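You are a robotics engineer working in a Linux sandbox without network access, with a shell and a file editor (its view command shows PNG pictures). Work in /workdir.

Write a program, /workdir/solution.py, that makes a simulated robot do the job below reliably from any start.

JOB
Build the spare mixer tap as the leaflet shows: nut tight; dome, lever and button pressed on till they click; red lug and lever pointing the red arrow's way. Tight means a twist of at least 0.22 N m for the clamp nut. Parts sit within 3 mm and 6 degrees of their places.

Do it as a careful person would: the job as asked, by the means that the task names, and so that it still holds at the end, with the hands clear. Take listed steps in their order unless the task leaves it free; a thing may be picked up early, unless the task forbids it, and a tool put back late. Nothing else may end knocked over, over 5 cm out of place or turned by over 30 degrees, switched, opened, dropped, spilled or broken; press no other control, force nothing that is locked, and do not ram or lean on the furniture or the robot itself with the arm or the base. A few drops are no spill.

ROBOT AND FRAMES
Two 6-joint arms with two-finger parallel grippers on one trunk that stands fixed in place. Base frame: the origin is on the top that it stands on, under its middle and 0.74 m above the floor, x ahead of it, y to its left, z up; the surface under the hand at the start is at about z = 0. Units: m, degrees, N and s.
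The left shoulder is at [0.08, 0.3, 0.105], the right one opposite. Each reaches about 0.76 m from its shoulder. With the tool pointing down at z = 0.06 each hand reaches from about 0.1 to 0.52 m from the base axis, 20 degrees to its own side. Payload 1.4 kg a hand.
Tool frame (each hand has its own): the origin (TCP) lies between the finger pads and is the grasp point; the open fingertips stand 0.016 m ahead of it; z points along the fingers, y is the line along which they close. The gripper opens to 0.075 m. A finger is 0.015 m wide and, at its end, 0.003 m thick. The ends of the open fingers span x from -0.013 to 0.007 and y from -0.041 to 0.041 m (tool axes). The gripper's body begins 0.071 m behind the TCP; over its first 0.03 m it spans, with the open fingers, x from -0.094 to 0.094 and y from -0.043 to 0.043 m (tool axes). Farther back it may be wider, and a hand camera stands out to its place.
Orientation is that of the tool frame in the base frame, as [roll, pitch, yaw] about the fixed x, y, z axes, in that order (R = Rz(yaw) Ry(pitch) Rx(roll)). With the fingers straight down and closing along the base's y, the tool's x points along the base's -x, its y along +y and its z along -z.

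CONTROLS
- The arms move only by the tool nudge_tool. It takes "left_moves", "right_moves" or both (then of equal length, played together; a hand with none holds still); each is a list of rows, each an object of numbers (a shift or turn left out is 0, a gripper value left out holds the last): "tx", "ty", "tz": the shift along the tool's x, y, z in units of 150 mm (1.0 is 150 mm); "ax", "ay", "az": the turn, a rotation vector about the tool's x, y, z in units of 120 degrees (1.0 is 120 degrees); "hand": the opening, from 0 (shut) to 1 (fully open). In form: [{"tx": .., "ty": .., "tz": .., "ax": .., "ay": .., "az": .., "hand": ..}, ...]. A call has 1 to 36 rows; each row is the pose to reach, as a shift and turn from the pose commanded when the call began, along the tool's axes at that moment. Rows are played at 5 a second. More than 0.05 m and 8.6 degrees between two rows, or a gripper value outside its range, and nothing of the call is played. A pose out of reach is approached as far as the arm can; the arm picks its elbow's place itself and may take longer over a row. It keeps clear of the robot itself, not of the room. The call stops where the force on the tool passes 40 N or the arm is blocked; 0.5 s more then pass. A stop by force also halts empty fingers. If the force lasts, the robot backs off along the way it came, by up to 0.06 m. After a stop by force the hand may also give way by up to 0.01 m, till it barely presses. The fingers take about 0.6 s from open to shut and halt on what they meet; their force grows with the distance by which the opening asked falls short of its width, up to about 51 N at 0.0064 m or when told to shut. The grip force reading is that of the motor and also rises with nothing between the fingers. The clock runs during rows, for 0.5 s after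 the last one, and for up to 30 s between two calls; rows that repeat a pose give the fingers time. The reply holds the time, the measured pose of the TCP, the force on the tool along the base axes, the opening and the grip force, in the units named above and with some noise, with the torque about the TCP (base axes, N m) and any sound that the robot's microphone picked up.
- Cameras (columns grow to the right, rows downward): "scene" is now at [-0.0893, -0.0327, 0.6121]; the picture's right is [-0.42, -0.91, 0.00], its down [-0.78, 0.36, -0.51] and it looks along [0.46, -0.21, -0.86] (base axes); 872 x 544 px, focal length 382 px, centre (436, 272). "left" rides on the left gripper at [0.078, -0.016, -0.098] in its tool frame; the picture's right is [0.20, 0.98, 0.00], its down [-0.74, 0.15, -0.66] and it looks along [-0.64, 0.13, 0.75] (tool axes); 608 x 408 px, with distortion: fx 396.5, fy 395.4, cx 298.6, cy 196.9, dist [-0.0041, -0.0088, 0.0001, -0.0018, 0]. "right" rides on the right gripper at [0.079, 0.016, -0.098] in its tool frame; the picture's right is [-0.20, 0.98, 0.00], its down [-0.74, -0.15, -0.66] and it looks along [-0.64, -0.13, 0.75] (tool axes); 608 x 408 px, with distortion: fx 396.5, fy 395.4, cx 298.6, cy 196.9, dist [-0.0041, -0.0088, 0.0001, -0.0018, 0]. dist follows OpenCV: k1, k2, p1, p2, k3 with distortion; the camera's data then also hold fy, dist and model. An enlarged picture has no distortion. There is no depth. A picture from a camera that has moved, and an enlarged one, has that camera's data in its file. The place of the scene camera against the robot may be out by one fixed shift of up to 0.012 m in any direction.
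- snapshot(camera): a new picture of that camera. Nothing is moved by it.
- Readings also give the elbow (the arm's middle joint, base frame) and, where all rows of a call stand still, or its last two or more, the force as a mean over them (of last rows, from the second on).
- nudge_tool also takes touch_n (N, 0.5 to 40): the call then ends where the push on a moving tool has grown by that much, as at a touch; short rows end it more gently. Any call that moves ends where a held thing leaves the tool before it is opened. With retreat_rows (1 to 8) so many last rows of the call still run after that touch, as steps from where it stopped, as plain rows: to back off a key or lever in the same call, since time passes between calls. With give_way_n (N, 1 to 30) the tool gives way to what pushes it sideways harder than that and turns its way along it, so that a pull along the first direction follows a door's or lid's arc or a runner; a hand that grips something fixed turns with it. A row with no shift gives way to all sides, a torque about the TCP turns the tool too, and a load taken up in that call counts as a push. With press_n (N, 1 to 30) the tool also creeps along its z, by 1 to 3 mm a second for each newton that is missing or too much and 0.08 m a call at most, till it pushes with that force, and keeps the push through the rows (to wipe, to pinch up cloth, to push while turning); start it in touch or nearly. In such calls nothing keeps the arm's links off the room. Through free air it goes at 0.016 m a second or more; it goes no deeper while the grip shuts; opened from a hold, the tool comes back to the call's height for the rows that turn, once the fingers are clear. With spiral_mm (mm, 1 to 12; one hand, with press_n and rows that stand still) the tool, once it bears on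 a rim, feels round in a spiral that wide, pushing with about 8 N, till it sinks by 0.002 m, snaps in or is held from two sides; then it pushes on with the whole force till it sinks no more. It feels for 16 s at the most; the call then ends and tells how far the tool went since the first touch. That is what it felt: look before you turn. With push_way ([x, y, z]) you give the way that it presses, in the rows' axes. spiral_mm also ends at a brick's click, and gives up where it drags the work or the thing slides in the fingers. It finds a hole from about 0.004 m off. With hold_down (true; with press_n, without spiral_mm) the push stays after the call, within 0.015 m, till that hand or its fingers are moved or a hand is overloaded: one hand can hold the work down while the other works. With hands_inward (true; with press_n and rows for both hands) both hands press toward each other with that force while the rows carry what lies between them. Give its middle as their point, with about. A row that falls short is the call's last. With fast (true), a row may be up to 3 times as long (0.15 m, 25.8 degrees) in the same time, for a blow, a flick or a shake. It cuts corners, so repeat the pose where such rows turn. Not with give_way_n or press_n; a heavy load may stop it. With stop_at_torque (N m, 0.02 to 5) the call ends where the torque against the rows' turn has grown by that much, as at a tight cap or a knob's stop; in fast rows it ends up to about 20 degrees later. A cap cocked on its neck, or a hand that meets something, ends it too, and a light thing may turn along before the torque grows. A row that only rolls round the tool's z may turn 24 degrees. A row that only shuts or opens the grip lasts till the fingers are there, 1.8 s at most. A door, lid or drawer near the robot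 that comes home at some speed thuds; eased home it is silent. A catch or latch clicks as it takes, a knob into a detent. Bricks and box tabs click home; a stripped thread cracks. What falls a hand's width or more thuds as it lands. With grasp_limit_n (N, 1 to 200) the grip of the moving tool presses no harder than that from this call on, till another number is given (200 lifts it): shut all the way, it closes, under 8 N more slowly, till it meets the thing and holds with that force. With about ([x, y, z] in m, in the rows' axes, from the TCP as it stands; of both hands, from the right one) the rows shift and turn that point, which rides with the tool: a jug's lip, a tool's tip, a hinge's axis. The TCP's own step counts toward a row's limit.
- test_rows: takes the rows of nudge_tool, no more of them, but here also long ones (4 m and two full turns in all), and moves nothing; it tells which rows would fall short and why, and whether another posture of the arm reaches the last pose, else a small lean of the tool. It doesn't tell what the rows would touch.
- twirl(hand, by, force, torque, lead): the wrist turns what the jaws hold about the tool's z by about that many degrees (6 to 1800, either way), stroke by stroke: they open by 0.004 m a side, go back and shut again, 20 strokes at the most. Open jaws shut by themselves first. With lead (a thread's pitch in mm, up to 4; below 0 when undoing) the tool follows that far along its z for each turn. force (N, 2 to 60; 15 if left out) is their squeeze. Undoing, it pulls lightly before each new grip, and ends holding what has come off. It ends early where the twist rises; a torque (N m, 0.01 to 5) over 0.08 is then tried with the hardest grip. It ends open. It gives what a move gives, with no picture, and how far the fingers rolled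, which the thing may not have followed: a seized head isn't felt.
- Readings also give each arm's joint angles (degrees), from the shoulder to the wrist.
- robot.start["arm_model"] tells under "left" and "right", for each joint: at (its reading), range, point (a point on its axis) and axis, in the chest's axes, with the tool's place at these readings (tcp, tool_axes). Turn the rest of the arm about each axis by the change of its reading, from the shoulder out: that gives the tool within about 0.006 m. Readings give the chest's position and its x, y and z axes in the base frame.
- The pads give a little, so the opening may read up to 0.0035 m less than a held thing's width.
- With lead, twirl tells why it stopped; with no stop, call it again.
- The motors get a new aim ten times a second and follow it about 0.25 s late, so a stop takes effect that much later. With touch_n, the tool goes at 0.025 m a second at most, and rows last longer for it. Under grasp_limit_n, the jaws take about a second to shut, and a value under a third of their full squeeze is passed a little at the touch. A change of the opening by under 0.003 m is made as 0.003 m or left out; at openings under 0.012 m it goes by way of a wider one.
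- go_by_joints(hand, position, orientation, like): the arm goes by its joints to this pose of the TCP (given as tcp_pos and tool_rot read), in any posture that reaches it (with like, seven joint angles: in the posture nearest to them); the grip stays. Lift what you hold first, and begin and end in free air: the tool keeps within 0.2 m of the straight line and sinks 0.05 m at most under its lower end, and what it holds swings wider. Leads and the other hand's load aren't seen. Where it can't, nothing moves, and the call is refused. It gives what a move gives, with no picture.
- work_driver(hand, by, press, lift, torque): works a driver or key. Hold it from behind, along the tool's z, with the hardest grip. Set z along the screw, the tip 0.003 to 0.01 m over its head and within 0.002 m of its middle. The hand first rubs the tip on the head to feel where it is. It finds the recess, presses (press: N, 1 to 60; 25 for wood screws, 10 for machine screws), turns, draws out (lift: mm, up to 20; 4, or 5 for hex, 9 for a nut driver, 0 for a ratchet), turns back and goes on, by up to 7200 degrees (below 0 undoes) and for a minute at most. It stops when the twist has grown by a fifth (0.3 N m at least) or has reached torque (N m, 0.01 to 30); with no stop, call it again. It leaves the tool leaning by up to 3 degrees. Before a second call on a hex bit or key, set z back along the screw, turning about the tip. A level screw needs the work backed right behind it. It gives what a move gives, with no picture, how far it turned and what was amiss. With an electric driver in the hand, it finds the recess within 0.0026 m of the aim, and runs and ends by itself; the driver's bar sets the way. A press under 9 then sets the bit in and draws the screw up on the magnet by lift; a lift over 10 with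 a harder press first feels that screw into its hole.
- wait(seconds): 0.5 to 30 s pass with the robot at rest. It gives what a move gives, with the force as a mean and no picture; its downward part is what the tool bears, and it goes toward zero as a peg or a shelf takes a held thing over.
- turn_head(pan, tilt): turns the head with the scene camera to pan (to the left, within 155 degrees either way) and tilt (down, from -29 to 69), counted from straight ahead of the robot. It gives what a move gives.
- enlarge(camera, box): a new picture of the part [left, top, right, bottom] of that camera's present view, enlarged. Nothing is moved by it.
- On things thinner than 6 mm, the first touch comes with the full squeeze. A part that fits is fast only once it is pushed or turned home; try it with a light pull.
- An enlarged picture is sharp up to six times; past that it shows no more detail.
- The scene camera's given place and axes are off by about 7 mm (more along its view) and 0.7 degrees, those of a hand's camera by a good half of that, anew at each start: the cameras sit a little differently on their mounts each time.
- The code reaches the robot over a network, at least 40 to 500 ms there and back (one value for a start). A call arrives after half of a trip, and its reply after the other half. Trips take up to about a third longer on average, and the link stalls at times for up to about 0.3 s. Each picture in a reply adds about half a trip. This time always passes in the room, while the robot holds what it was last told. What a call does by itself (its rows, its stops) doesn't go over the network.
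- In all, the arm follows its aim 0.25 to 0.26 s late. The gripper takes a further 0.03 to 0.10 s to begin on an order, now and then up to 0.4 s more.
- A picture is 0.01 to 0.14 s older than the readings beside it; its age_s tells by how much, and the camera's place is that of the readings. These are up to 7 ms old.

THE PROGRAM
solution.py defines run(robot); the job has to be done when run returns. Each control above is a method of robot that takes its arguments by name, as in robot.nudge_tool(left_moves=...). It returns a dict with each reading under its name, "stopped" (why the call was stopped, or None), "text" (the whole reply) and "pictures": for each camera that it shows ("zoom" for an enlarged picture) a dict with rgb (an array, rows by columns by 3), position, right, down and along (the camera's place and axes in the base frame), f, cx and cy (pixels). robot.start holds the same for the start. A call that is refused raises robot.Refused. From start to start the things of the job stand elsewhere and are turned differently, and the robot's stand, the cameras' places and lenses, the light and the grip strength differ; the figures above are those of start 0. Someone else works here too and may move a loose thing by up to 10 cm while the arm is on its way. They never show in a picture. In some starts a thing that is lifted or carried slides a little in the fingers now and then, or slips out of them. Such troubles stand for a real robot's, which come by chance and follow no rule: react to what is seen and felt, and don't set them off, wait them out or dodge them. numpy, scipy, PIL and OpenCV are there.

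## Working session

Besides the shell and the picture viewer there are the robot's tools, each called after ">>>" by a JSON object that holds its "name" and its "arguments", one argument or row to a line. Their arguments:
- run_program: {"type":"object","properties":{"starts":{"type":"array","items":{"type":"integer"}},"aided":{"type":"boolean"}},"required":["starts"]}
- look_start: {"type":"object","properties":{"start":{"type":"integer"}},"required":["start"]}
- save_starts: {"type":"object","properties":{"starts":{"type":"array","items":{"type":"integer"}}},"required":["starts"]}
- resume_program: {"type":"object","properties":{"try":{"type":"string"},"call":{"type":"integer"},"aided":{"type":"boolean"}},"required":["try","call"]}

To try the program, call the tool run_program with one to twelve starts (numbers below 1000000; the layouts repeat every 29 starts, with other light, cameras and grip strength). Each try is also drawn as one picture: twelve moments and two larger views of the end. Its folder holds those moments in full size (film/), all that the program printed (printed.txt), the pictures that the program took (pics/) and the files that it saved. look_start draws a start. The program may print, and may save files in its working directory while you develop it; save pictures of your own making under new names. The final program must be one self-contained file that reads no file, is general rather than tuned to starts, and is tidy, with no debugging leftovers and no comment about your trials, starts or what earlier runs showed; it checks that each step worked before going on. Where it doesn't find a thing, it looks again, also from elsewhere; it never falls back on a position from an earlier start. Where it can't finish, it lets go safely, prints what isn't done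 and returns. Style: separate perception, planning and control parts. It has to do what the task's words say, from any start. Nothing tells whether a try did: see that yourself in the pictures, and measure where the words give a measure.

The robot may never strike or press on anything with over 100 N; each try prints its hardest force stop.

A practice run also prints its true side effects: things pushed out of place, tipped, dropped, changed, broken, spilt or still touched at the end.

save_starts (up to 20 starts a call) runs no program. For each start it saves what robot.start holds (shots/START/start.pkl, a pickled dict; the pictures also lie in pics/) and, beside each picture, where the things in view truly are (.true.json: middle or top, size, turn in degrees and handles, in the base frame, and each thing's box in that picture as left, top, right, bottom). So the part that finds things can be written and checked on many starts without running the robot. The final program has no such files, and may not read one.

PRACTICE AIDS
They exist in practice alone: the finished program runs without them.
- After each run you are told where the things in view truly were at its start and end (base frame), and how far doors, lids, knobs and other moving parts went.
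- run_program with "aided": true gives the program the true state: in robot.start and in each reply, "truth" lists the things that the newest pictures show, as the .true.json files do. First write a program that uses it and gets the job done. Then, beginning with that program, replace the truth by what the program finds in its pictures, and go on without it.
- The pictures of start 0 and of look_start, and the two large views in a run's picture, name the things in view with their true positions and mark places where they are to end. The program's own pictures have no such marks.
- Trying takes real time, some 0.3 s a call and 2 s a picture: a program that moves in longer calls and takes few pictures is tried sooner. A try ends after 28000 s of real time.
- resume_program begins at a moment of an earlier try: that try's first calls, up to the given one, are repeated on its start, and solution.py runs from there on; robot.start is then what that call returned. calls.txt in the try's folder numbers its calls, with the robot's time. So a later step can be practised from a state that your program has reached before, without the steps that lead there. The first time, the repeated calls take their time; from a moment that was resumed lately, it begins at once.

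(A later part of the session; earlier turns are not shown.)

>>> {"name": "run_program", "arguments": {
  "starts": [169,171,172,174,175,176,177,178,180,181,182,196]
}}

```text
start 169: the program ran to its end; ended at 907 s after 471 calls; force stops 0; side effects: none; picture: runs/052_start169/film.png
truly, at the start (base frame, m): mixer tap body middle [0.32, 0.121, 0.064], turned 94.0 degrees; deck gasket middle [0.357, 0.384, 0.016], turned -16.0 degrees; deck plate middle [0.382, 0.472, 0.02], turned -16.0 degrees; bearing ring middle [0.307, -0.294, 0.004], turned -164.0 degrees; swivel spout middle [0.468, -0.307, 0.023], turned -29.0 degrees; bearing ring middle [0.46, 0.075, 0.004], turned -19.0 degrees; tap cartridge middle [0.185, 0.181, 0.026], turned 105.0 degrees; clamp nut middle [0.116, 0.023, 0.009], turned 92.0 degrees; dome cover middle [0.278, -0.098, 0.013], turned -102.0 degrees; steel lever middle [0.147, -0.167, 0.017], turned -81.0 degrees; lever button middle [0.12, 0.134, 0.005], turned -176.0 degrees; spout stand middle [0.437, -0.223, 0.029], turned -93.0 degrees; plate rest middle [0.369, 0.428, 0.007], turned -106.0 degrees; leaflet middle [0.604, 0.17, 0.133], turned -90.0 degrees
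truly, at the end (base frame, m): mixer tap body middle [0.32, 0.121, 0.064], turned 94.0 degrees; deck gasket middle [0.32, 0.121, 0.043], turned -86.0 degrees; deck plate middle [0.319, 0.121, 0.051], turned -86.0 degrees; bearing ring middle [0.32, 0.121, 0.11], turned -109.0 degrees; swivel spout middle [0.406, 0.127, 0.125], turned 94.0 degrees; bearing ring middle [0.32, 0.121, 0.06], turned -1.0 degrees; tap cartridge middle [0.322, 0.122, 0.131], turned 94.0 degrees; clamp nut middle [0.32, 0.121, 0.126], turned 120.0 degrees; dome cover middle [0.32, 0.121, 0.127], turned -81.0 degrees; steel lever middle [0.345, 0.123, 0.159], turned 93.0 degrees; lever button middle [0.32, 0.121, 0.169], turned 172.0 degrees
done 10 83 feel gask True | 471 The tap is built.

start 171: the program ran to its end; ended at 928 s after 538 calls; force stops 0; side effects: none; picture: runs/052_start171/film.png
truly, at the start (base frame, m): mixer tap body middle [0.268, 0.072, 0.064], turned -87.0 degrees; deck gasket middle [0.281, 0.328, 0.016], turned 28.0 degrees; deck plate middle [0.237, 0.409, 0.02], turned 28.0 degrees; bearing ring middle [0.106, -0.003, 0.004], turned 156.0 degrees; swivel spout middle [0.439, -0.302, 0.031], turned -168.0 degrees; bearing ring middle [0.194, -0.211, 0.004], turned 159.0 degrees; tap cartridge middle [0.392, 0.09, 0.026], turned 132.0 degrees; clamp nut middle [0.08, -0.093, 0.009], turned 143.0 degrees; dome cover middle [0.246, -0.368, 0.013], turned 125.0 degrees; lever button middle [0.272, -0.274, 0.005], turned -125.0 degrees; spout stand middle [0.42, -0.252, 0.029], turned -110.0 degrees; plate rest middle [0.259, 0.369, 0.007], turned -62.0 degrees; leaflet middle [0.539, 0.134, 0.133], turned -87.0 degrees
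truly, at the end (base frame, m): mixer tap body middle [0.268, 0.072, 0.064], turned -87.0 degrees; deck gasket middle [0.268, 0.073, 0.043], turned -87.0 degrees; deck plate middle [0.268, 0.073, 0.051], turned -87.0 degrees; bearing ring middle [0.268, 0.072, 0.06], turned 161.0 degrees; swivel spout middle [0.182, 0.068, 0.125], turned -87.0 degrees; bearing ring middle [0.268, 0.073, 0.11], turned -167.0 degrees; tap cartridge middle [0.267, 0.072, 0.131], turned -88.0 degrees; clamp nut middle [0.268, 0.072, 0.126], turned -151.0 degrees; dome cover middle [0.268, 0.072, 0.127], turned -114.0 degrees; steel lever middle [0.244, 0.071, 0.159], turned -88.0 degrees; lever button middle [0.268, 0.072, 0.169], turned -22.0 degrees
done 10 305 clamp nut is not where it was. | 538 The tap is built.

start 172: the program ran to its end; ended at 809 s after 468 calls; force stops 0; side effects: none; picture: runs/052_start172/film.png
truly, at the start (base frame, m): mixer tap body middle [0.33, 0.197, 0.064], turned -95.0 degrees; deck gasket middle [0.246, 0.436, 0.016], turned -15.0 degrees; deck plate middle [0.27, 0.525, 0.02], turned -15.0 degrees; bearing ring middle [0.15, 0.177, 0.004], turned -87.0 degrees; swivel spout middle [0.47, -0.255, 0.023], turned 87.0 degrees; bearing ring middle [0.091, 0.062, 0.004], turned 140.0 degrees; tap cartridge middle [0.467, 0.174, 0.026], turned -43.0 degrees; clamp nut middle [0.367, -0.071, 0.009], turned -83.0 degrees; dome cover middle [0.395, -0.16, 0.013], turned -65.0 degrees; steel lever middle [0.166, -0.227, 0.017], turned -163.0 degrees; lever button middle [0.321, -0.134, 0.005], turned 52.0 degrees; leaflet middle [0.602, 0.265, 0.133], turned -90.0 degrees; spout stand middle [0.488, -0.12, 0.029], turned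 -90.0 degrees; plate rest middle [0.258, 0.481, 0.007], turned -105.0 degrees
truly, at the end (base frame, m): mixer tap body middle [0.33, 0.197, 0.064], turned -95.0 degrees; deck gasket middle [0.331, 0.197, 0.043], turned -95.0 degrees; deck plate middle [0.33, 0.197, 0.051], turned -95.0 degrees; bearing ring middle [0.33, 0.196, 0.06], turned -109.0 degrees; swivel spout middle [0.244, 0.203, 0.125], turned -94.0 degrees; bearing ring middle [0.33, 0.197, 0.11], turned 179.0 degrees; tap cartridge middle [0.329, 0.197, 0.131], turned -95.0 degrees; clamp nut middle [0.33, 0.197, 0.126], turned -95.0 degrees; dome cover middle [0.33, 0.197, 0.127], turned -101.0 degrees; steel lever middle [0.305, 0.199, 0.159], turned -94.0 degrees; lever button middle [0.33, 0.197, 0.169], turned 65.0 degrees
done 10 77 feel gask True | 166 feel spou True | 468 The tap is built.

start 174: the program ran to its end; ended at 909 s after 506 calls; force stops 0; side effects: none; picture: runs/052_start174/film.png
truly, at the start (base frame, m): mixer tap body middle [0.318, -0.182, 0.064], turned -88.0 degrees; deck gasket middle [0.238, 0.066, 0.016], turned -3.0 degrees; deck plate middle [0.242, 0.158, 0.02], turned -3.0 degrees; swivel spout middle [0.42, -0.645, 0.023], turned 26.0 degrees; bearing ring middle [0.244, -0.691, 0.004], turned -87.0 degrees; tap cartridge middle [0.639, -0.425, 0.026], turned -30.0 degrees; clamp nut middle [0.324, -0.392, 0.009], turned 35.0 degrees; dome cover middle [0.253, -0.532, 0.013], turned -77.0 degrees; steel lever middle [0.117, -0.549, 0.017], turned -99.0 degrees; lever button middle [0.159, -0.207, 0.005], turned -44.0 degrees; spout stand middle [0.453, -0.495, 0.029], turned -90.0 degrees; leaflet middle [0.539, -0.115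, 0.133], turned -94.0 degrees; plate rest middle [0.24, 0.112, 0.007], turned -93.0 degrees
truly, at the end (base frame, m): mixer tap body middle [0.318, -0.182, 0.064], turned -88.0 degrees; deck gasket middle [0.317, -0.182, 0.043], turned 92.0 degrees; deck plate middle [0.319, -0.182, 0.051], turned 92.0 degrees; bearing ring middle [0.318, -0.182, 0.11], turned -33.0 degrees; swivel spout middle [0.232, -0.185, 0.125], turned -88.0 degrees; bearing ring middle [0.318, -0.182, 0.06], turned 9.0 degrees; clamp nut middle [0.318, -0.182, 0.126], turned 62.0 degrees; dome cover middle [0.318, -0.182, 0.127], turned 37.0 degrees; steel lever middle [0.293, -0.183, 0.159], turned -88.0 degrees; lever button middle [0.318, -0.182, 0.169], turned -123.0 degrees
done 10 155 feel bear True | 213 right arm was stopped: out of reach. | 384 dome slipped out of the fingers. | 506 The tap is built.

start 175: the program ran to its end; ended at 771 s after 483 calls; force stops 0; side effects: none; picture: runs/052_start175/film.png
truly, at the start (base frame, m): mixer tap body middle [0.329, 0.231, 0.064], turned -81.0 degrees; deck gasket middle [0.29, 0.468, 0.016], turned 6.0 degrees; deck plate middle [0.28, 0.559, 0.02], turned 6.0 degrees; bearing ring middle [0.317, 0.003, 0.004], turned -156.0 degrees; swivel spout middle [0.5, -0.089, 0.028], turned 112.0 degrees; bearing ring middle [0.327, -0.247, 0.004], turned -91.0 degrees; tap cartridge middle [0.029, -0.107, 0.026], turned 132.0 degrees; clamp nut middle [0.129, 0.066, 0.009], turned 5.0 degrees; dome cover middle [0.107, -0.158, 0.013], turned -9.0 degrees; steel lever middle [0.17, -0.065, 0.017], turned 112.0 degrees; lever button middle [0.46, 0.36, 0.005], turned 106.0 degrees; leaflet middle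 [0.604, 0.27, 0.133], turned -90.0 degrees; spout stand middle [0.502, -0.11, 0.029], turned -61.0 degrees; plate rest middle [0.285, 0.514, 0.007], turned -84.0 degrees
truly, at the end (base frame, m): mixer tap body middle [0.329, 0.231, 0.064], turned -81.0 degrees; deck gasket middle [0.33, 0.231, 0.043], turned -81.0 degrees; deck plate middle [0.329, 0.232, 0.051], turned -80.0 degrees; bearing ring middle [0.329, 0.232, 0.06], turned -110.0 degrees; swivel spout middle [0.243, 0.22, 0.125], turned -82.0 degrees; bearing ring middle [0.329, 0.232, 0.11], turned -81.0 degrees; dome cover middle [0.329, 0.231, 0.127], turned 90.0 degrees; steel lever middle [0.304, 0.227, 0.159], turned -81.0 degrees; lever button middle [0.329, 0.231, 0.169], turned 95.0 degrees
done 10 152 spout cannot be fitted as it is held. | 483 The tap is built.

start 176: the program ran to its end; ended at 901 s after 514 calls; force stops 0; side effects: none; picture: runs/052_start176/film.png
truly, at the start (base frame, m): mixer tap body middle [0.381, 0.193, 0.064], turned -96.0 degrees; deck gasket middle [0.246, 0.457, 0.016], turned -19.0 degrees; deck plate middle [0.276, 0.544, 0.02], turned -19.0 degrees; bearing ring middle [0.549, -0.001, 0.004], turned 164.0 degrees; swivel spout middle [0.427, -0.197, 0.031], turned -174.0 degrees; bearing ring middle [0.205, 0.206, 0.004], turned 134.0 degrees; tap cartridge middle [0.257, 0.104, 0.026], turned 175.0 degrees; clamp nut middle [0.284, -0.104, 0.009], turned 61.0 degrees; dome cover middle [0.348, -0.223, 0.013], turned 0.0 degrees; steel lever middle [0.105, -0.136, 0.017], turned 102.0 degrees; lever button middle [0.333, -0.05, 0.005], turned -101.0 degrees; leaflet middle [0.605, 0.282, 0.133], turned -90.0 degrees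; spout stand middle [0.448, -0.11, 0.029], turned -88.0 degrees; plate rest middle [0.261, 0.5, 0.007], turned -109.0 degrees
truly, at the end (base frame, m): mixer tap body middle [0.381, 0.193, 0.064], turned -96.0 degrees; deck gasket middle [0.381, 0.194, 0.043], turned -96.0 degrees; deck plate middle [0.382, 0.193, 0.051], turned -95.0 degrees; bearing ring middle [0.381, 0.193, 0.11], turned 130.0 degrees; swivel spout middle [0.295, 0.203, 0.125], turned -97.0 degrees; bearing ring middle [0.381, 0.193, 0.06], turned 119.0 degrees; tap cartridge middle [0.379, 0.194, 0.131], turned -95.0 degrees; clamp nut middle [0.381, 0.193, 0.126], turned 91.0 degrees; dome cover middle [0.381, 0.193, 0.127], turned 83.0 degrees; steel lever middle [0.356, 0.196, 0.159], turned -95.0 degrees; lever button middle [0.381, 0.194, 0.169], turned -68.0 degrees
done 10 78 feel gask True | 382 left arm was stopped: out of reach. | 401 lever slipped out of the fingers. | 514 The tap is built.

start 177: the program ran to its end; ended at 839 s after 493 calls; force stops 0; side effects: none; picture: runs/052_start177/film.png
truly, at the start (base frame, m): mixer tap body middle [0.315, 0.135, 0.064], turned -83.0 degrees; deck gasket middle [0.323, 0.392, 0.016], turned -6.0 degrees; deck plate middle [0.332, 0.483, 0.02], turned -6.0 degrees; bearing ring middle [0.269, -0.191, 0.004], turned -169.0 degrees; swivel spout middle [0.496, -0.245, 0.031], turned -166.0 degrees; bearing ring middle [0.571, -0.08, 0.004], turned 162.0 degrees; tap cartridge middle [0.211, -0.096, 0.026], turned 134.0 degrees; clamp nut middle [0.256, -0.274, 0.009], turned -160.0 degrees; dome cover middle [0.351, -0.135, 0.013], turned 85.0 degrees; steel lever middle [0.155, -0.211, 0.017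], turned 75.0 degrees; lever button middle [0.157, -0.123, 0.005], turned -145.0 degrees; spout stand middle [0.453, -0.195, 0.029], turned -90.0 degrees; plate rest middle [0.328, 0.438, 0.007], turned -96.0 degrees; leaflet middle [0.575, 0.193, 0.133], turned -90.0 degrees
truly, at the end (base frame, m): mixer tap body middle [0.315, 0.135, 0.064], turned -83.0 degrees; deck gasket middle [0.315, 0.135, 0.043], turned -83.0 degrees; deck plate middle [0.315, 0.136, 0.051], turned -83.0 degrees; bearing ring middle [0.315, 0.135, 0.06], turned -129.0 degrees; swivel spout middle [0.229, 0.122, 0.125], turned -81.0 degrees; bearing ring middle [0.315, 0.135, 0.11], turned 152.0 degrees; dome cover middle [0.315, 0.135, 0.127], turned 111.0 degrees; steel lever middle [0.29, 0.132, 0.159], turned -83.0 degrees; lever button middle [0.315, 0.135, 0.169], turned -98.0 degrees; plate rest middle [0.328, 0.438, 0.007], turned -96.0 degrees
done 10 133 feel bear True | 181 feel spou True | 185 feel spou True | 189 feel spou True | 192 feel spou True | 493 The tap is built.

start 178: the program ran to its end; ended at 987 s after 477 calls; force stops 0; side effects: none; picture: runs/052_start178/film.png
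truly, at the start (base frame, m): mixer tap body middle [0.31, 0.16, 0.064], turned -90.0 degrees; deck gasket middle [0.334, 0.416, 0.016], turned 4.0 degrees; deck plate middle [0.328, 0.508, 0.02], turned 4.0 degrees; bearing ring middle [0.559, -0.167, 0.004], turned -162.0 degrees; swivel spout middle [0.432, -0.342, 0.021], turned 14.0 degrees; bearing ring middle [0.127, 0.059, 0.004], turned -69.0 degrees; tap cartridge middle [0.163, 0.155, 0.026], turned -81.0 degrees; clamp nut middle [0.6, -0.045, 0.009], turned -143.0 degrees; dome cover middle [0.454, 0.035, 0.013], turned 0.0 degrees; steel lever middle [0.168, -0.124, 0.017], turned 177.0 degrees; lever button middle [0.354, -0.101, 0.005], turned 177.0 degrees; spout stand middle [0.433, -0.199, 0.029], turned -98.0 degrees; plate rest middle [0.331, 0.462, 0.007], turned -86.0 degrees; leaflet middle [0.604, 0.22, 0.133], turned -90.0 degrees
truly, at the end (base frame, m): mixer tap body middle [0.31, 0.16, 0.064], turned -90.0 degrees; deck gasket middle [0.31, 0.16, 0.043], turned -90.0 degrees; deck plate middle [0.31, 0.161, 0.051], turned -90.0 degrees; bearing ring middle [0.31, 0.16, 0.11], turned -144.0 degrees; swivel spout middle [0.224, 0.16, 0.125], turned -90.0 degrees; bearing ring middle [0.31, 0.16, 0.06], turned -68.0 degrees; tap cartridge middle [0.308, 0.16, 0.131], turned -90.0 degrees; dome cover middle [0.31, 0.16, 0.127], turned 29.0 degrees; steel lever middle [0.285, 0.16, 0.159], turned -90.0 degrees; lever button middle [0.31, 0.16, 0.169], turned -163.0 degrees
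done 10 106 feel deck True | 136 feel bear True | 477 The tap is built.

start 180: the program ran to its end; ended at 905 s after 492 calls; force stops 0; side effects: none; picture: runs/052_start180/film.png
truly, at the start (base frame, m): mixer tap body middle [0.321, -0.16, 0.064], turned 88.0 degrees; deck gasket middle [0.34, 0.098, 0.016], turned 4.0 degrees; deck plate middle [0.335, 0.189, 0.02], turned 4.0 degrees; bearing ring middle [0.165, -0.342, 0.004], turned 61.0 degrees; swivel spout middle [0.484, -0.604, 0.029], turned 66.0 degrees; bearing ring middle [0.575, -0.434, 0.004], turned -80.0 degrees; tap cartridge middle [0.168, -0.141, 0.026], turned 106.0 degrees; clamp nut middle [0.46, -0.31, 0.009], turned 59.0 degrees; dome cover middle [0.094, -0.512, 0.013], turned -161.0 degrees; steel lever middle [0.25, -0.561, 0.017], turned -150.0 degrees; lever button middle [0.268, -0.432, 0.005], turned 179.0 degrees; plate rest middle [0.337, 0.143, 0.007], turned -86.0 degrees; spout stand middle [0.453, -0.495, 0.029], turned -90.0 degrees
truly, at the end (base frame, m): mixer tap body middle [0.321, -0.16, 0.064], turned 88.0 degrees; deck gasket middle [0.32, -0.16, 0.043], turned -92.0 degrees; deck plate middle [0.321, -0.16, 0.051], turned -92.0 degrees; bearing ring middle [0.321, -0.16, 0.11], turned 47.0 degrees; swivel spout middle [0.407, -0.163, 0.125], turned 88.0 degrees; bearing ring middle [0.321, -0.16, 0.06], turned -24.0 degrees; tap cartridge middle [0.322, -0.16, 0.131], turned 88.0 degrees; dome cover middle [0.321, -0.16, 0.127], turned -53.0 degrees; steel lever middle [0.346, -0.161, 0.159], turned 88.0 degrees; lever button middle [0.321, -0.16, 0.169], turned -123.0 degrees
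done 10 152 a pose is out of reach. | 230 feel bear False | 262 feel cart True | 492 The tap is built.

start 181: the program ran to its end; ended at 775 s after 450 calls; force stops 0; side effects: none; picture: runs/052_start181/film.png
truly, at the start (base frame, m): mixer tap body middle [0.309, 0.129, 0.064], turned -89.0 degrees; deck gasket middle [0.272, 0.395, 0.016], turned -15.0 degrees; deck plate middle [0.295, 0.484, 0.02], turned -15.0 degrees; bearing ring middle [0.202, -0.29, 0.004], turned 0.0 degrees; swivel spout middle [0.496, -0.281, 0.031], turned 178.0 degrees; bearing ring middle [0.207, -0.077, 0.004], turned 115.0 degrees; tap cartridge middle [0.21, -0.187, 0.026], turned -45.0 degrees; clamp nut middle [0.441, 0.06, 0.009], turned 141.0 degrees; dome cover middle [0.105, -0.021, 0.013], turned 145.0 degrees; steel lever middle [0.33, -0.249, 0.017], turned -103.0 degrees; lever button middle [0.18, 0.156, 0.005], turned 170.0 degrees; spout stand middle [0.484, -0.2, 0.029], turned -110.0 degrees; plate rest middle [0.284, 0.439, 0.007], turned -105.0 degrees; leaflet middle [0.595, 0.187, 0.133], turned -87.0 degrees
truly, at the end (base frame, m): mixer tap body middle [0.309, 0.129, 0.064], turned -89.0 degrees; deck gasket middle [0.309, 0.129, 0.043], turned -89.0 degrees; deck plate middle [0.308, 0.13, 0.051], turned -89.0 degrees; bearing ring middle [0.309, 0.129, 0.11], turned -58.0 degrees; swivel spout middle [0.222, 0.129, 0.125], turned -90.0 degrees; bearing ring middle [0.309, 0.129, 0.06], turned 161.0 degrees; tap cartridge middle [0.307, 0.129, 0.131], turned -90.0 degrees; clamp nut middle [0.309, 0.129, 0.126], turned 147.0 degrees; dome cover middle [0.309, 0.129, 0.127], turned -74.0 degrees; steel lever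 middle [0.283, 0.129, 0.159], turned -89.0 degrees; lever button middle [0.308, 0.129, 0.169], turned -170.0 degrees
done 10 105 feel deck True | 356 feel dome True | 391 feel leve True | 450 The tap is built.

start 182: the program ran to its end; ended at 756 s after 474 calls; force stops 0; side effects: none; picture: runs/052_start182/film.png
truly, at the start (base frame, m): mixer tap body middle [0.269, 0.002, 0.064], turned -90.0 degrees; deck gasket middle [0.254, 0.299, 0.016], turned -4.0 degrees; deck plate middle [0.261, 0.39, 0.02], turned -4.0 degrees; bearing ring middle [0.164, -0.242, 0.004], turned -78.0 degrees; swivel spout middle [0.378, -0.304, 0.077], turned 0.0 degrees; bearing ring middle [0.131, 0.029, 0.004], turned 117.0 degrees; tap cartridge middle [0.214, -0.335, 0.026], turned -75.0 degrees; clamp nut middle [0.4, -0.06, 0.009], turned 10.0 degrees; dome cover middle [0.605, -0.237, 0.013], turned -48.0 degrees; steel lever middle [0.282, -0.337, 0.017], turned -15.0 degrees; lever button middle [0.219, -0.194, 0.005], turned -28.0 degrees; spout stand middle [0.378, -0.298, 0.029], turned -90.0 degrees; plate rest middle [0.257, 0.345, 0.007], turned -94.0 degrees; leaflet middle [0.554, 0.07, 0.133], turned -90.0 degrees
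truly, at the end (base frame, m): mixer tap body middle [0.269, 0.002, 0.064], turned -90.0 degrees; deck gasket middle [0.268, 0.003, 0.043], turned -90.0 degrees; deck plate middle [0.269, 0.002, 0.051], turned -90.0 degrees; bearing ring middle [0.268, 0.002, 0.11], turned -126.0 degrees; swivel spout middle [0.182, 0.002, 0.125], turned -90.0 degrees; bearing ring middle [0.269, 0.002, 0.06], turned 112.0 degrees; dome cover middle [0.269, 0.002, 0.127], turned 14.0 degrees; steel lever middle [0.244, 0.002, 0.159], turned -91.0 degrees; lever button middle [0.269, 0.001, 0.169], turned -9.0 degrees
done 10 474 The tap is built.

start 196: the program ran to its end; ended at 900 s after 481 calls; force stops 0; side effects: none; picture: runs/052_start196/film.png
truly, at the start (base frame, m): mixer tap body middle [0.282, 0.014, 0.064], turned -38.0 degrees; deck gasket middle [0.269, 0.286, 0.016], turned -12.0 degrees; deck plate middle [0.288, 0.376, 0.02], turned -12.0 degrees; bearing ring middle [0.337, -0.217, 0.004], turned -140.0 degrees; swivel spout middle [0.475, -0.234, 0.024], turned -81.0 degrees; bearing ring middle [0.34, -0.451, 0.004], turned 64.0 degrees; tap cartridge middle [0.332, -0.31, 0.026], turned 3.0 degrees; clamp nut middle [0.15, -0.306, 0.009], turned 100.0 degrees; dome cover middle [0.534, -0.32, 0.013], turned -142.0 degrees; steel lever middle [0.218, -0.431, 0.017], turned 166.0 degrees; lever button middle [0.177, -0.22, 0.005], turned -152.0 degrees; plate rest middle [0.278, 0.331, 0.007], turned -102.0 degrees; leaflet middle [0.591, 0.148, 0.133], turned -88.0 degrees; spout stand middle [0.445, -0.284, 0.029], turned -89.0 degrees
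truly, at the end (base frame, m): mixer tap body middle [0.282, 0.014, 0.064], turned -38.0 degrees; deck gasket middle [0.282, 0.014, 0.043], turned -38.0 degrees; deck plate middle [0.282, 0.014, 0.051], turned -38.0 degrees; bearing ring middle [0.282, 0.014, 0.11], turned -108.0 degrees; swivel spout middle [0.23, -0.055, 0.125], turned -38.0 degrees; bearing ring middle [0.283, 0.014, 0.06], turned 146.0 degrees; tap cartridge middle [0.281, 0.013, 0.131], turned -38.0 degrees; dome cover middle [0.282, 0.014, 0.127], turned -79.0 degrees; steel lever middle [0.267, -0.006, 0.159], turned -38.0 degrees; lever button middle [0.282, 0.014, 0.169], turned -141.0 degrees
done 10 85 gasket slipped out of the fingers. | 259 cartridge is not where it was. | 481 The tap is built.
```

```bash
cd /workdir && ls src && wc -l src/*.py && ls runs | tail -15 && grep -c leant runs/052_*/out.txt
```

```text
a_geometry.py
b_shapes.py
c_vision.py
d_kinematics.py
e_finding.py
e_locating.py
f_planning.py
g_control.py
h_skills.py
i_survey.py
j_job.py
   185 src/a_geometry.py
   186 src/b_shapes.py
   196 src/c_vision.py
   189 src/d_kinematics.py
   331 src/e_finding.py
   155 src/e_locating.py
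   810 src/f_planning.py
   251 src/g_control.py
   449 src/h_skills.py
   267 src/i_survey.py
   207 src/j_job.py
  3226 total
050_start166
050_start167
051_start167
052_start169
052_start171
052_start172
052_start174
052_start175
052_start176
052_start177
052_start178
052_start180
052_start181
052_start182
052_start196
runs/052_start169/out.txt:0
runs/052_start171/out.txt:0
runs/052_start172/out.txt:0
runs/052_start174/out.txt:0
runs/052_start175/out.txt:0
runs/052_start176/out.txt:0
runs/052_start177/out.txt:0
runs/052_start178/out.txt:0
runs/052_start180/out.txt:0
runs/052_start181/out.txt:0
runs/052_start182/out.txt:0
runs/052_start196/out.txt:0
```

```bash
cd /workdir && cp -r src src_c20 && cat build.py && cat src/a_geometry.py src/b_shapes.py
```

```text
#!/usr/bin/env python
"""build.py [exp file] [state.pkl]  -> solution.py"""
import sys,glob,base64,zlib
s=''.join(open(f).read() for f in sorted(glob.glob('/workdir/src/[a-y]_*.py')))
if len(sys.argv)>1:
    st=repr(base64.b64encode(zlib.compress(open(sys.argv[2],'rb').read()))) if len(sys.argv)>2 else 'None'
    s+=open('/workdir/dev/hooks.py').read()+open('/workdir/dev/common.py').read()+'STATE='+st+'\n'+open(sys.argv[1]).read()
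compile(s,'solution.py','exec');open('/workdir/solution.py','w').write(s);print(len(s.split('\n')),'lines')
import functools
import math

import cv2
import numpy as np
from scipy.optimize import least_squares
from scipy.spatial.transform import Rotation

# ======================================================================================
# GEOMETRY: poses are 4x4 matrices, lengths are metres, angles are radians
# ======================================================================================

MM = 0.001
DEG = math.pi / 180
UP = np.array([0.0, 0.0, 1.0])


def pose(position=(0, 0, 0), rotation=None):
    T = np.eye(4)
    T[:3, 3] = position
    if rotation is not None:
        T[:3, :3] = rotation
    return T


def shift(x=0.0, y=0.0, z=0.0):
    return pose((x, y, z))


def turn_x(a):
    c, s = math.cos(a), math.sin(a)
    return np.array([[1, 0, 0, 0], [0, c, -s, 0], [0, s, c, 0], [0, 0, 0, 1.0]])


def turn_y(a):
    c, s = math.cos(a), math.sin(a)
    return np.array([[c, 0, s, 0], [0, 1, 0, 0], [-s, 0, c, 0], [0, 0, 0, 1.0]])


def turn_z(a):
    c, s = math.cos(a), math.sin(a)
    return np.array([[c, -s, 0, 0], [s, c, 0, 0], [0, 0, 1, 0], [0, 0, 0, 1.0]])


def twist(x):
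    """Pose from six numbers: a shift and a rotation vector."""
    return pose(x[:3], cv2.Rodrigues(np.array(x[3:6], float))[0])


def untwist(T):
    return np.r_[T[:3, 3], Rotation.from_matrix(T[:3, :3]).as_rotvec()]


def inv(T):
    return pose(-T[:3, :3].T @ T[:3, 3], T[:3, :3].T)


def apply(T, points):
    return np.asarray(points) @ T[:3, :3].T + T[:3, 3]


def carried(T, points):
    """The points (n x 3) under each pose of a stack."""
    return points @ np.swapaxes(T[..., :3, :3], -1, -2) + T[..., None, :3, 3]


def moved(T, x):
    """T shifted and turned about its own origin, along the axes of its parent frame."""
    D = twist(x)
    return pose(T[:3, 3] + D[:3, 3], D[:3, :3] @ T[:3, :3])


def offset(A, B):
    """The six numbers with which moved() takes A to B."""
    return np.r_[B[:3, 3] - A[:3, 3], Rotation.from_matrix(B[:3, :3] @ A[:3, :3].T).as_rotvec()]


def raised(T, height):
    """Poses moved straight up, each by its own height or all by the same."""
    return T + np.multiply.outer(height, shift(z=1) - np.eye(4))


def unit(v):
    return v / (np.linalg.norm(v, axis=-1, keepdims=True) + 1e-12)


def norm(v):
    return float(np.linalg.norm(v))


def wrap(a):
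    return (a + math.pi) % (2 * math.pi) - math.pi


def yaw_of(T):
    return math.atan2(T[1, 0] - T[0, 1], T[0, 0] + T[1, 1])


def tilt_of(T):
    return math.acos(min(1.0, max(-1.0, T[2, 2])))


class Mesh:
    """Closed or open triangle surface that knows which of its edges show in a picture."""

    def __init__(self, vertices, faces, lines=(), crease=50 * DEG):
        self.vertices, self.faces = np.array(vertices, float), np.array(faces, int).reshape(-1, 3)
        a, b, c = self.vertices[self.faces].transpose(1, 0, 2)
        self.normals = unit(np.cross(b - a, c - a))
        owners = {}
        for k, face in enumerate(self.faces.tolist()):
            for i in range(3):
                owners.setdefault(tuple(sorted((face[i], face[i - 1]))), []).append(k)
        self.edges = np.array(list(owners), int).reshape(-1, 2)
        self.sides = np.array([(o[0], o[-1]) for o in owners.values()], int).reshape(-1, 2)
        bend = (self.normals[self.sides[:, 0]] * self.normals[self.sides[:, 1]]).sum(1)
        drawn = {tuple(sorted(line)) for line in lines}
        self.sharp = (bend < math.cos(crease)) | np.array([e in drawn for e in owners])

    def __add__(self, other):
        both = object.__new__(Mesh)
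        count = len(self.vertices)
        both.vertices = np.vstack([self.vertices, other.vertices])
        both.faces = np.vstack([self.faces, other.faces + count])
        both.normals = np.vstack([self.normals, other.normals])
        both.edges = np.vstack([self.edges, other.edges + count])
        both.sides = np.vstack([self.sides, other.sides + len(self.faces)])
        both.sharp = np.r_[self.sharp, other.sharp]
        return both

    def at(self, T):
        placed = object.__new__(Mesh)
        placed.__dict__.update(self.__dict__, vertices=apply(T, self.vertices), normals=self.normals @ T[:3, :3].T)
        return placed

    def facing(self, eye):
        return ((eye - self.vertices[self.faces[:, 0]]) * self.normals).sum(1) > 0

    def outline(self, eye):
        """Vertex pairs of the creases and contours that face the eye."""
        front = self.facing(eye)[self.sides]
        return self.edges[(front[:, 0] != front[:, 1]) | (self.sharp & front.any(1))]

    def hides(self, eye, points, gap=0.8 * MM):
        """Which of the points lie behind this surface, seen from the eye."""
        a, b, c = (self.vertices[self.faces[self.facing(eye)]] - eye).transpose(1, 0, 2)
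        rays = points - eye
        volume = (a * np.cross(b, c)).sum(1)
        u, v, w = (rays.astype(np.float32) @ (np.cross(p, q) / volume[:, None]).T.astype(np.float32)
                   for p, q in ((b, c), (c, a), (a, b)))
        beyond = 1 + gap / np.linalg.norm(rays, axis=1, keepdims=True)
        return ((u > 1e-5) & (v > 1e-5) & (w > 1e-5) & (u + v + w > beyond)).any(1)


def loft(loops, drawn=(), caps=True, crease=50 * DEG):
    """Skin over loops of equal length, each anticlockwise seen from the next; drawn loops always show."""
    count = len(loops[0])
    faces = []
    for base in range(0, count * (len(loops) - 1), count):
        for i in range(count):
            j = (i + 1) % count
            faces += [(base + i, base + j, base + count + j), (base + i, base + count + j, base + count + i)]
    if caps:
        last = count * (len(loops) - 1)
        for i in range(1, count - 1):
            faces += [(0, i + 1, i), (last, last + i, last + i + 1)]
    lines = [(k * count + i, k * count + (i + 1) % count) for k in drawn for i in range(count)]
    return Mesh(np.vstack(loops), faces, lines, crease)


def lathe(profile, drawn=(), caps=True, sides=40, crease=50 * DEG):
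    """Turned body from (radius, height) pairs in millimetres, outside upward and inside downward."""
    a = np.arange(sides) * 2 * math.pi / sides
    grow = MM * (1 + (math.pi / sides) ** 2 / 3)
    return loft([np.c_[r * grow * np.cos(a), r * grow * np.sin(a), np.full(sides, z * MM)] for r, z in profile],
                drawn, caps, crease)


def prism(outline, low, high):
    """Upright prism over a convex anticlockwise outline, in millimetres."""
    return loft([np.c_[outline, np.full(len(outline), z)] * MM for z in (low, high)])


def box(x0, x1, y0, y1, z0, z1):
    return prism([(x0, y0), (x1, y0), (x1, y1), (x0, y1)], z0, z1)


# ======================================================================================
# SHAPES of the parts, the fixtures and the fingers, in millimetres
# A part's frame has its origin under its axis and x toward its lug, handle or nozzle.
# ======================================================================================

def block(x0, x1, y0, y1, z0, z1, rounding=0.0):
    """Solid for collision tests: (pose, half sizes, radius of the upright corners)."""
    low, high = np.array([x0, y0, z0]) * MM, np.array([x1, y1, z1]) * MM
    return pose((low + high) / 2), (high - low) / 2, rounding * MM


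def disc(radius, z0, z1, x=0.0, y=0.0):
    return block(x - radius, x + radius, y - radius, y + radius, z0, z1, radius)


def rod(a, b, radius):
    """Round solid between two (x, z) points."""
    (x0, z0), (x1, z1) = a, b
    T = shift((x0 + x1) / 2 * MM, 0, (z0 + z1) / 2 * MM) @ turn_y(math.atan2(x1 - x0, z1 - z0))
    return T, np.array([radius, radius, math.hypot(x1 - x0, z1 - z0) / 2 + 1]) * MM, radius * MM


def placed(solids, T):
    return [(T @ where, half, rounding) for where, half, rounding in solids]


def stadium(half_width, half_length):
    a = np.linspace(0, math.pi, 17)
    end = np.c_[half_width * np.cos(a), half_length - half_width + half_width * np.sin(a)]
    return np.vstack([end, -end])


def slab(levels):
    """Plate with round ends, from (half width, half length, height) levels."""
    return loft([np.c_[stadium(w, n), np.full(34, z)] * MM for w, n, z in levels], crease=60 * DEG)


def hole(radius, top, y=0.0):
    """Rim of a hole in a flat face."""
    return lathe([(radius + 0.3, top + 0.05), (radius, top + 0.05)], drawn=(1,), caps=False).at(shift(y=y * MM))


def bore(radius):
    """Rim of a hole in the underside."""
    return hole(radius, 0).at(turn_x(math.pi))


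def pipe(path, hub, sides=20):
    """Bent pipe along (x, z, radius) stations that grows out of an upright hub of that radius."""
    path = np.array(path, float)
    runs = unit(np.diff(path[:, :2], axis=0))
    tangents = unit(np.vstack([runs[:1], runs[1:] + runs[:-1], runs[-1:]]))
    a = np.arange(sides) * 2 * math.pi / sides
    loops = [np.c_[x - tz * r * np.sin(a), r * np.cos(a), z + tx * r * np.sin(a)]
             for (x, z, r), (tx, tz) in zip(path, tangents)]
    loops[0] += np.outer(np.sqrt(hub ** 2 - loops[0][:, 1] ** 2) - loops[0][:, 0], (1, 0, runs[0, 1] / runs[0, 0]))
    return loft([loop * MM for loop in loops], caps=False, crease=70 * DEG)


class Shape:
    """What a thing looks like (mesh) and what it is in the way of (solids)."""

    def __init__(self, name, mesh, solids, weight=0.0, balance=(0, 0, 0)):
        self.name, self.mesh, self.solids = name, mesh, solids
        self.weight, self.balance = weight, np.array(balance) * MM
        self.top = float(mesh.vertices[:, 2].max())
        self.middle = (mesh.vertices.min(0) + mesh.vertices.max(0)) / 2
        self.radius = float(np.linalg.norm(mesh.vertices - self.middle, axis=1).max())
        self.skin = np.vstack([skin_of(solid) for solid in solids])


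def skin_of(solid, spacing=0.025):
    """Points spread over the rims of a solid."""
    T, half, rounding = solid
    a = np.arange(8) * math.pi / 4 + math.pi / 8
    way = np.c_[np.cos(a), np.sin(a)]
    corners = np.sign(way) * (half[:2] - rounding) + way * rounding
    rim = np.vstack([np.linspace(p, q, max(1, int(norm(p - q) / spacing)), endpoint=False)
                     for p, q in zip(corners, np.roll(corners, 1, axis=0))])
    heights = np.linspace(-half[2], half[2], 2 + int(1.25 * half[2] / spacing))
    return apply(T, np.vstack([np.c_[rim, np.full(len(rim), z)] for z in heights]))


DECK = 40.9
POST_TOP = 127.0
PIN_Y = 95.75
HANDLE = shift(15 * MM, 0, 15.4 * MM) @ turn_y(-16.8 * DEG)
SPOUT_PATH = [(24, 20.9, 11.2), (62, 51.0, 11.8), (100, 83.5, 13.1), (120, 97.6, 13.6), (140, 106.5, 15.6),
              (156, 111.8, 17.4), (164.5, 111.0, 17.8), (170.7, 105.6, 17.3), (177.9, 92.5, 16.6)]


def board_mesh():
    mesh = box(-80, 80, -150, 150, 4.3, DECK) + lathe(
        [(18.75, DECK), (18.75, 68.2), (18.75, 70.7), (18.75, 97.3), (18.75, 99.7), (18.75, 112.3), (17.8, 113.3),
         (17.8, 124.2), (16.5, POST_TOP), (14.9, POST_TOP), (14.3, 126.2), (14.3, 102)],
        drawn=(1, 2, 3, 4, 10), crease=80 * DEG)
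    for side in (-1, 1):
        mesh += box(13.8, 17.6, *sorted((side * 3.6, side * 6.0)), 113.1, 127.2)
        mesh += lathe([(2.77, DECK), (2.77, DECK + 6.7), (1.2, DECK + 10.7)], sides=12).at(shift(y=side * PIN_Y * MM))
    arrow = np.array([(53.5, -11, DECK + 0.1), (73.5, 0, DECK + 0.1), (53.5, 11, DECK + 0.1)]) * MM
    return mesh + Mesh(arrow, [(0, 1, 2)], [(0, 1), (1, 2), (0, 2)])


def lever_mesh():
    hub = lathe([(16.7, 0), (18, 1.2), (18, 17.2), (16.07, 21.4), (3.93, 22.3), (3.93, 25.7), (2.94, 27.4)],
                drawn=(3,), crease=70 * DEG)
    section = np.array([(-1, -1.65), (-0.9, -2.28), (0.9, -2.28), (1, -1.65), (1, 1.65), (0.9, 2.28), (-0.9, 2.28), (-1, 1.65)])
    loops = [np.c_[np.full(8, x), section * (half, 1)] * MM for x, half in ((0, 7.63), (49.4, 6.25), (54.8, 3.95))]
    socket = Mesh(np.array([(-3.6, -5.2, -0.05), (-3.6, 5.2, -0.05), (3.6, 5.2, -0.05), (3.6, -5.2, -0.05)]) * MM,
                  [(0, 1, 2), (0, 2, 3)], [(0, 1), (1, 2), (2, 3), (0, 3)])
    return hub + socket + loft(loops, crease=75 * DEG).at(HANDLE)


LEAFLET_FACE = shift(-91 * MM, 0, 5 * MM) @ turn_y(30 * DEG)


def leaflet_mesh():
    """The leaning sheet with its printed frame, on its foot."""
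    def frame(x, y, low, high):
        return Mesh(np.array([(x, y, low), (x, -y, low), (x, -y, high), (x, y, high)]) * MM,
                    [(0, 1, 2), (0, 2, 3)], [(0, 1), (1, 2), (2, 3), (0, 3)])

    return (frame(0, 210, 0, 297) + frame(-0.1, 201.5, 7, 267)).at(LEAFLET_FACE) + box(-96, 96, -210, 210, 0, 4)


BOARD = Shape("board", board_mesh(),
              [block(-80, 80, -150, 150, 0, DECK), disc(18.75, DECK, POST_TOP),
               disc(3, DECK, DECK + 11, y=PIN_Y), disc(3, DECK, DECK + 11, y=-PIN_Y)])
LEAFLET = Shape("leaflet", leaflet_mesh(),
                placed([block(-6, 30, -213, 213, -8, 300)], LEAFLET_FACE) + [block(-20, 98, -213, 213, 0, 150)])
STAND = Shape("spout stand", box(-36, 194, -36, 36, 0, 14) + lathe([(18.8, 14), (18.8, 52), (15.5, 56.5)], crease=80 * DEG),
              [block(-36, 194, -36, 36, 0, 14), disc(18.8, 14, 57)])
REST = Shape("plate rest", box(-85, 85, 55, 69, 0, 13.5) + box(-85, 85, -69, -55, 0, 13.5) + box(-6, 6, -55, 55, 0, 5),
             [block(-85, 85, 55, 70, 0, 14), block(-85, 85, -70, -55, 0, 14), block(-6, 6, -55, 55, 0, 6)])
GASKET = Shape("gasket",
               slab([(28, 127, 0), (28, 127, 4)]) + hole(19.4, 4) + hole(3.5, 4, y=PIN_Y) + hole(3.5, 4, y=-PIN_Y),
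               [block(-28, 28, -127, 127, 0, 4, 28)], weight=0.4)
PLATE = Shape("deck plate", slab([(27.5, 126, 0), (27.5, 126, 7.5), (26.6, 125.1, 10), (24.5, 123, 11)]) + hole(19.4, 11),
              [block(-27.5, 27.5, -126, 126, 0, 11, 27.5)], weight=1.5)
RING = Shape("bearing ring",
             lathe([(19, 7.2), (19, 0.9), (19.8, 0), (23.5, 0), (24, 0.6), (24, 7.5), (23.5, 8), (19.8, 8), (19, 7.2)],
                   drawn=(0, 5, 6, 7), caps=False, crease=60 * DEG),
             [disc(24, 0, 8)], balance=(0, 0, 4))
SPOUT = Shape("spout",
              lathe([(19.25, 39.9), (19.25, 1.1), (24.7, 1.1), (24.7, 41), (20.4, 41), (19.25, 39.9)],
                    drawn=(0, 4), caps=False, crease=80 * DEG) + pipe(SPOUT_PATH, 24.7),
              [disc(24.7, 0, 41)] + [rod(a[:2], b[:2], (a[2] + b[2]) / 2) for a, b in zip(SPOUT_PATH, SPOUT_PATH[1:])],
              weight=3.5, balance=(100, 0, 75))
CARTRIDGE = Shape("cartridge",
                  lathe([(11.9, 0), (13.8, 2.1), (13.8, 25.9), (9, 25.9), (9, 31.3), (8.4, 31.8)], crease=80 * DEG)
                  + box(-3.52, 3.52, -5, 5, 31.8, 51.6) + box(13.1, 16.95, -2.8, 2.8, 10, 21.9),
                  [disc(14, 0, 26.4), disc(9.1, 26.4, 31.8), block(-3.5, 3.5, -5.1, 5.1, 31.8, 51.5),
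                   block(13, 17.3, -2.9, 2.9, 9, 21)], weight=0.3, balance=(0, 0, 14))
NUT = Shape("clamp nut", lathe([(21.4, 0), (21.4, 16.6), (20.3, 17.7), (9.6, 17.7), (9.6, 13.7)],
                               drawn=(2, 3, 4), crease=80 * DEG) + bore(18.5),
            [disc(21.5, 0, 18)], weight=0.4, balance=(0, 0, 10))
DOME = Shape("dome", lathe([(24.8, 0), (25.25, 0.7), (25.25, 14.7), (24.8, 20.2), (21.1, 23.9), (16.9, 25.1), (9.9, 25.1),
                            (9.9, 20.3)], crease=80 * DEG) + bore(22.3),
             [disc(25, 0, 26)], weight=0.6, balance=(0, 0, 14))
LEVER = Shape("lever", lever_mesh(), [disc(18, 0, 22), disc(3.8, 22, 27.4)]
              + placed([block(0, 55, -7, 7, -2.4, 2.4)], HANDLE), weight=0.6, balance=(6, 0, 13))
BUTTON = Shape("button", lathe([(8.5, 0), (8.5, 8.2), (5, 9.9), (0.3, 10.5)], drawn=(1,), crease=80 * DEG) + bore(4.05),
               [disc(8.5, 0, 10.5)], balance=(0, 0, 5))

# Sections of a finger: z, back edge x, inner face y at the back and at the front, outer face y at the front.
FINGER_SECTIONS = [(-62.8, -95.4, 4.7, 3.8, 21.4), (-50, -93.2, 3.5, 3.1, 21.5), (-40, -57.1, 2.5, 2.5, 17.5),
                   (-28, -43.3, 1.2, 1.7, 12.6), (-16, -30.7, 0, 1, 7.55), (-6, -24, 0, 1, 5.07),
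                   (4, -17.1, 0, 1, 3.56), (16.4, -5.1, 0, 0.7, 1.3)]
FINGER_FRONT = 6.5
FINGERTIP = np.array([1.0, 0.0, 16.3]) * MM
FULL_OPENING = 75 * MM


def finger_mesh(side):
    loops = [np.array([(back, y_back, z), (FINGER_FRONT, y_front, z), (FINGER_FRONT, outer, z),
                       (back, min(outer, y_back + 10), z)]) for z, back, y_back, y_front, outer in FINGER_SECTIONS]
    return loft([(loop * (1, side, 1))[::side] * MM for loop in loops])


FINGERS = {side: finger_mesh(side) for side in (1, -1)}


def fingers_at(opening):
    return FINGERS[1].at(shift(y=opening / 2)) + FINGERS[-1].at(shift(y=-opening / 2))
```

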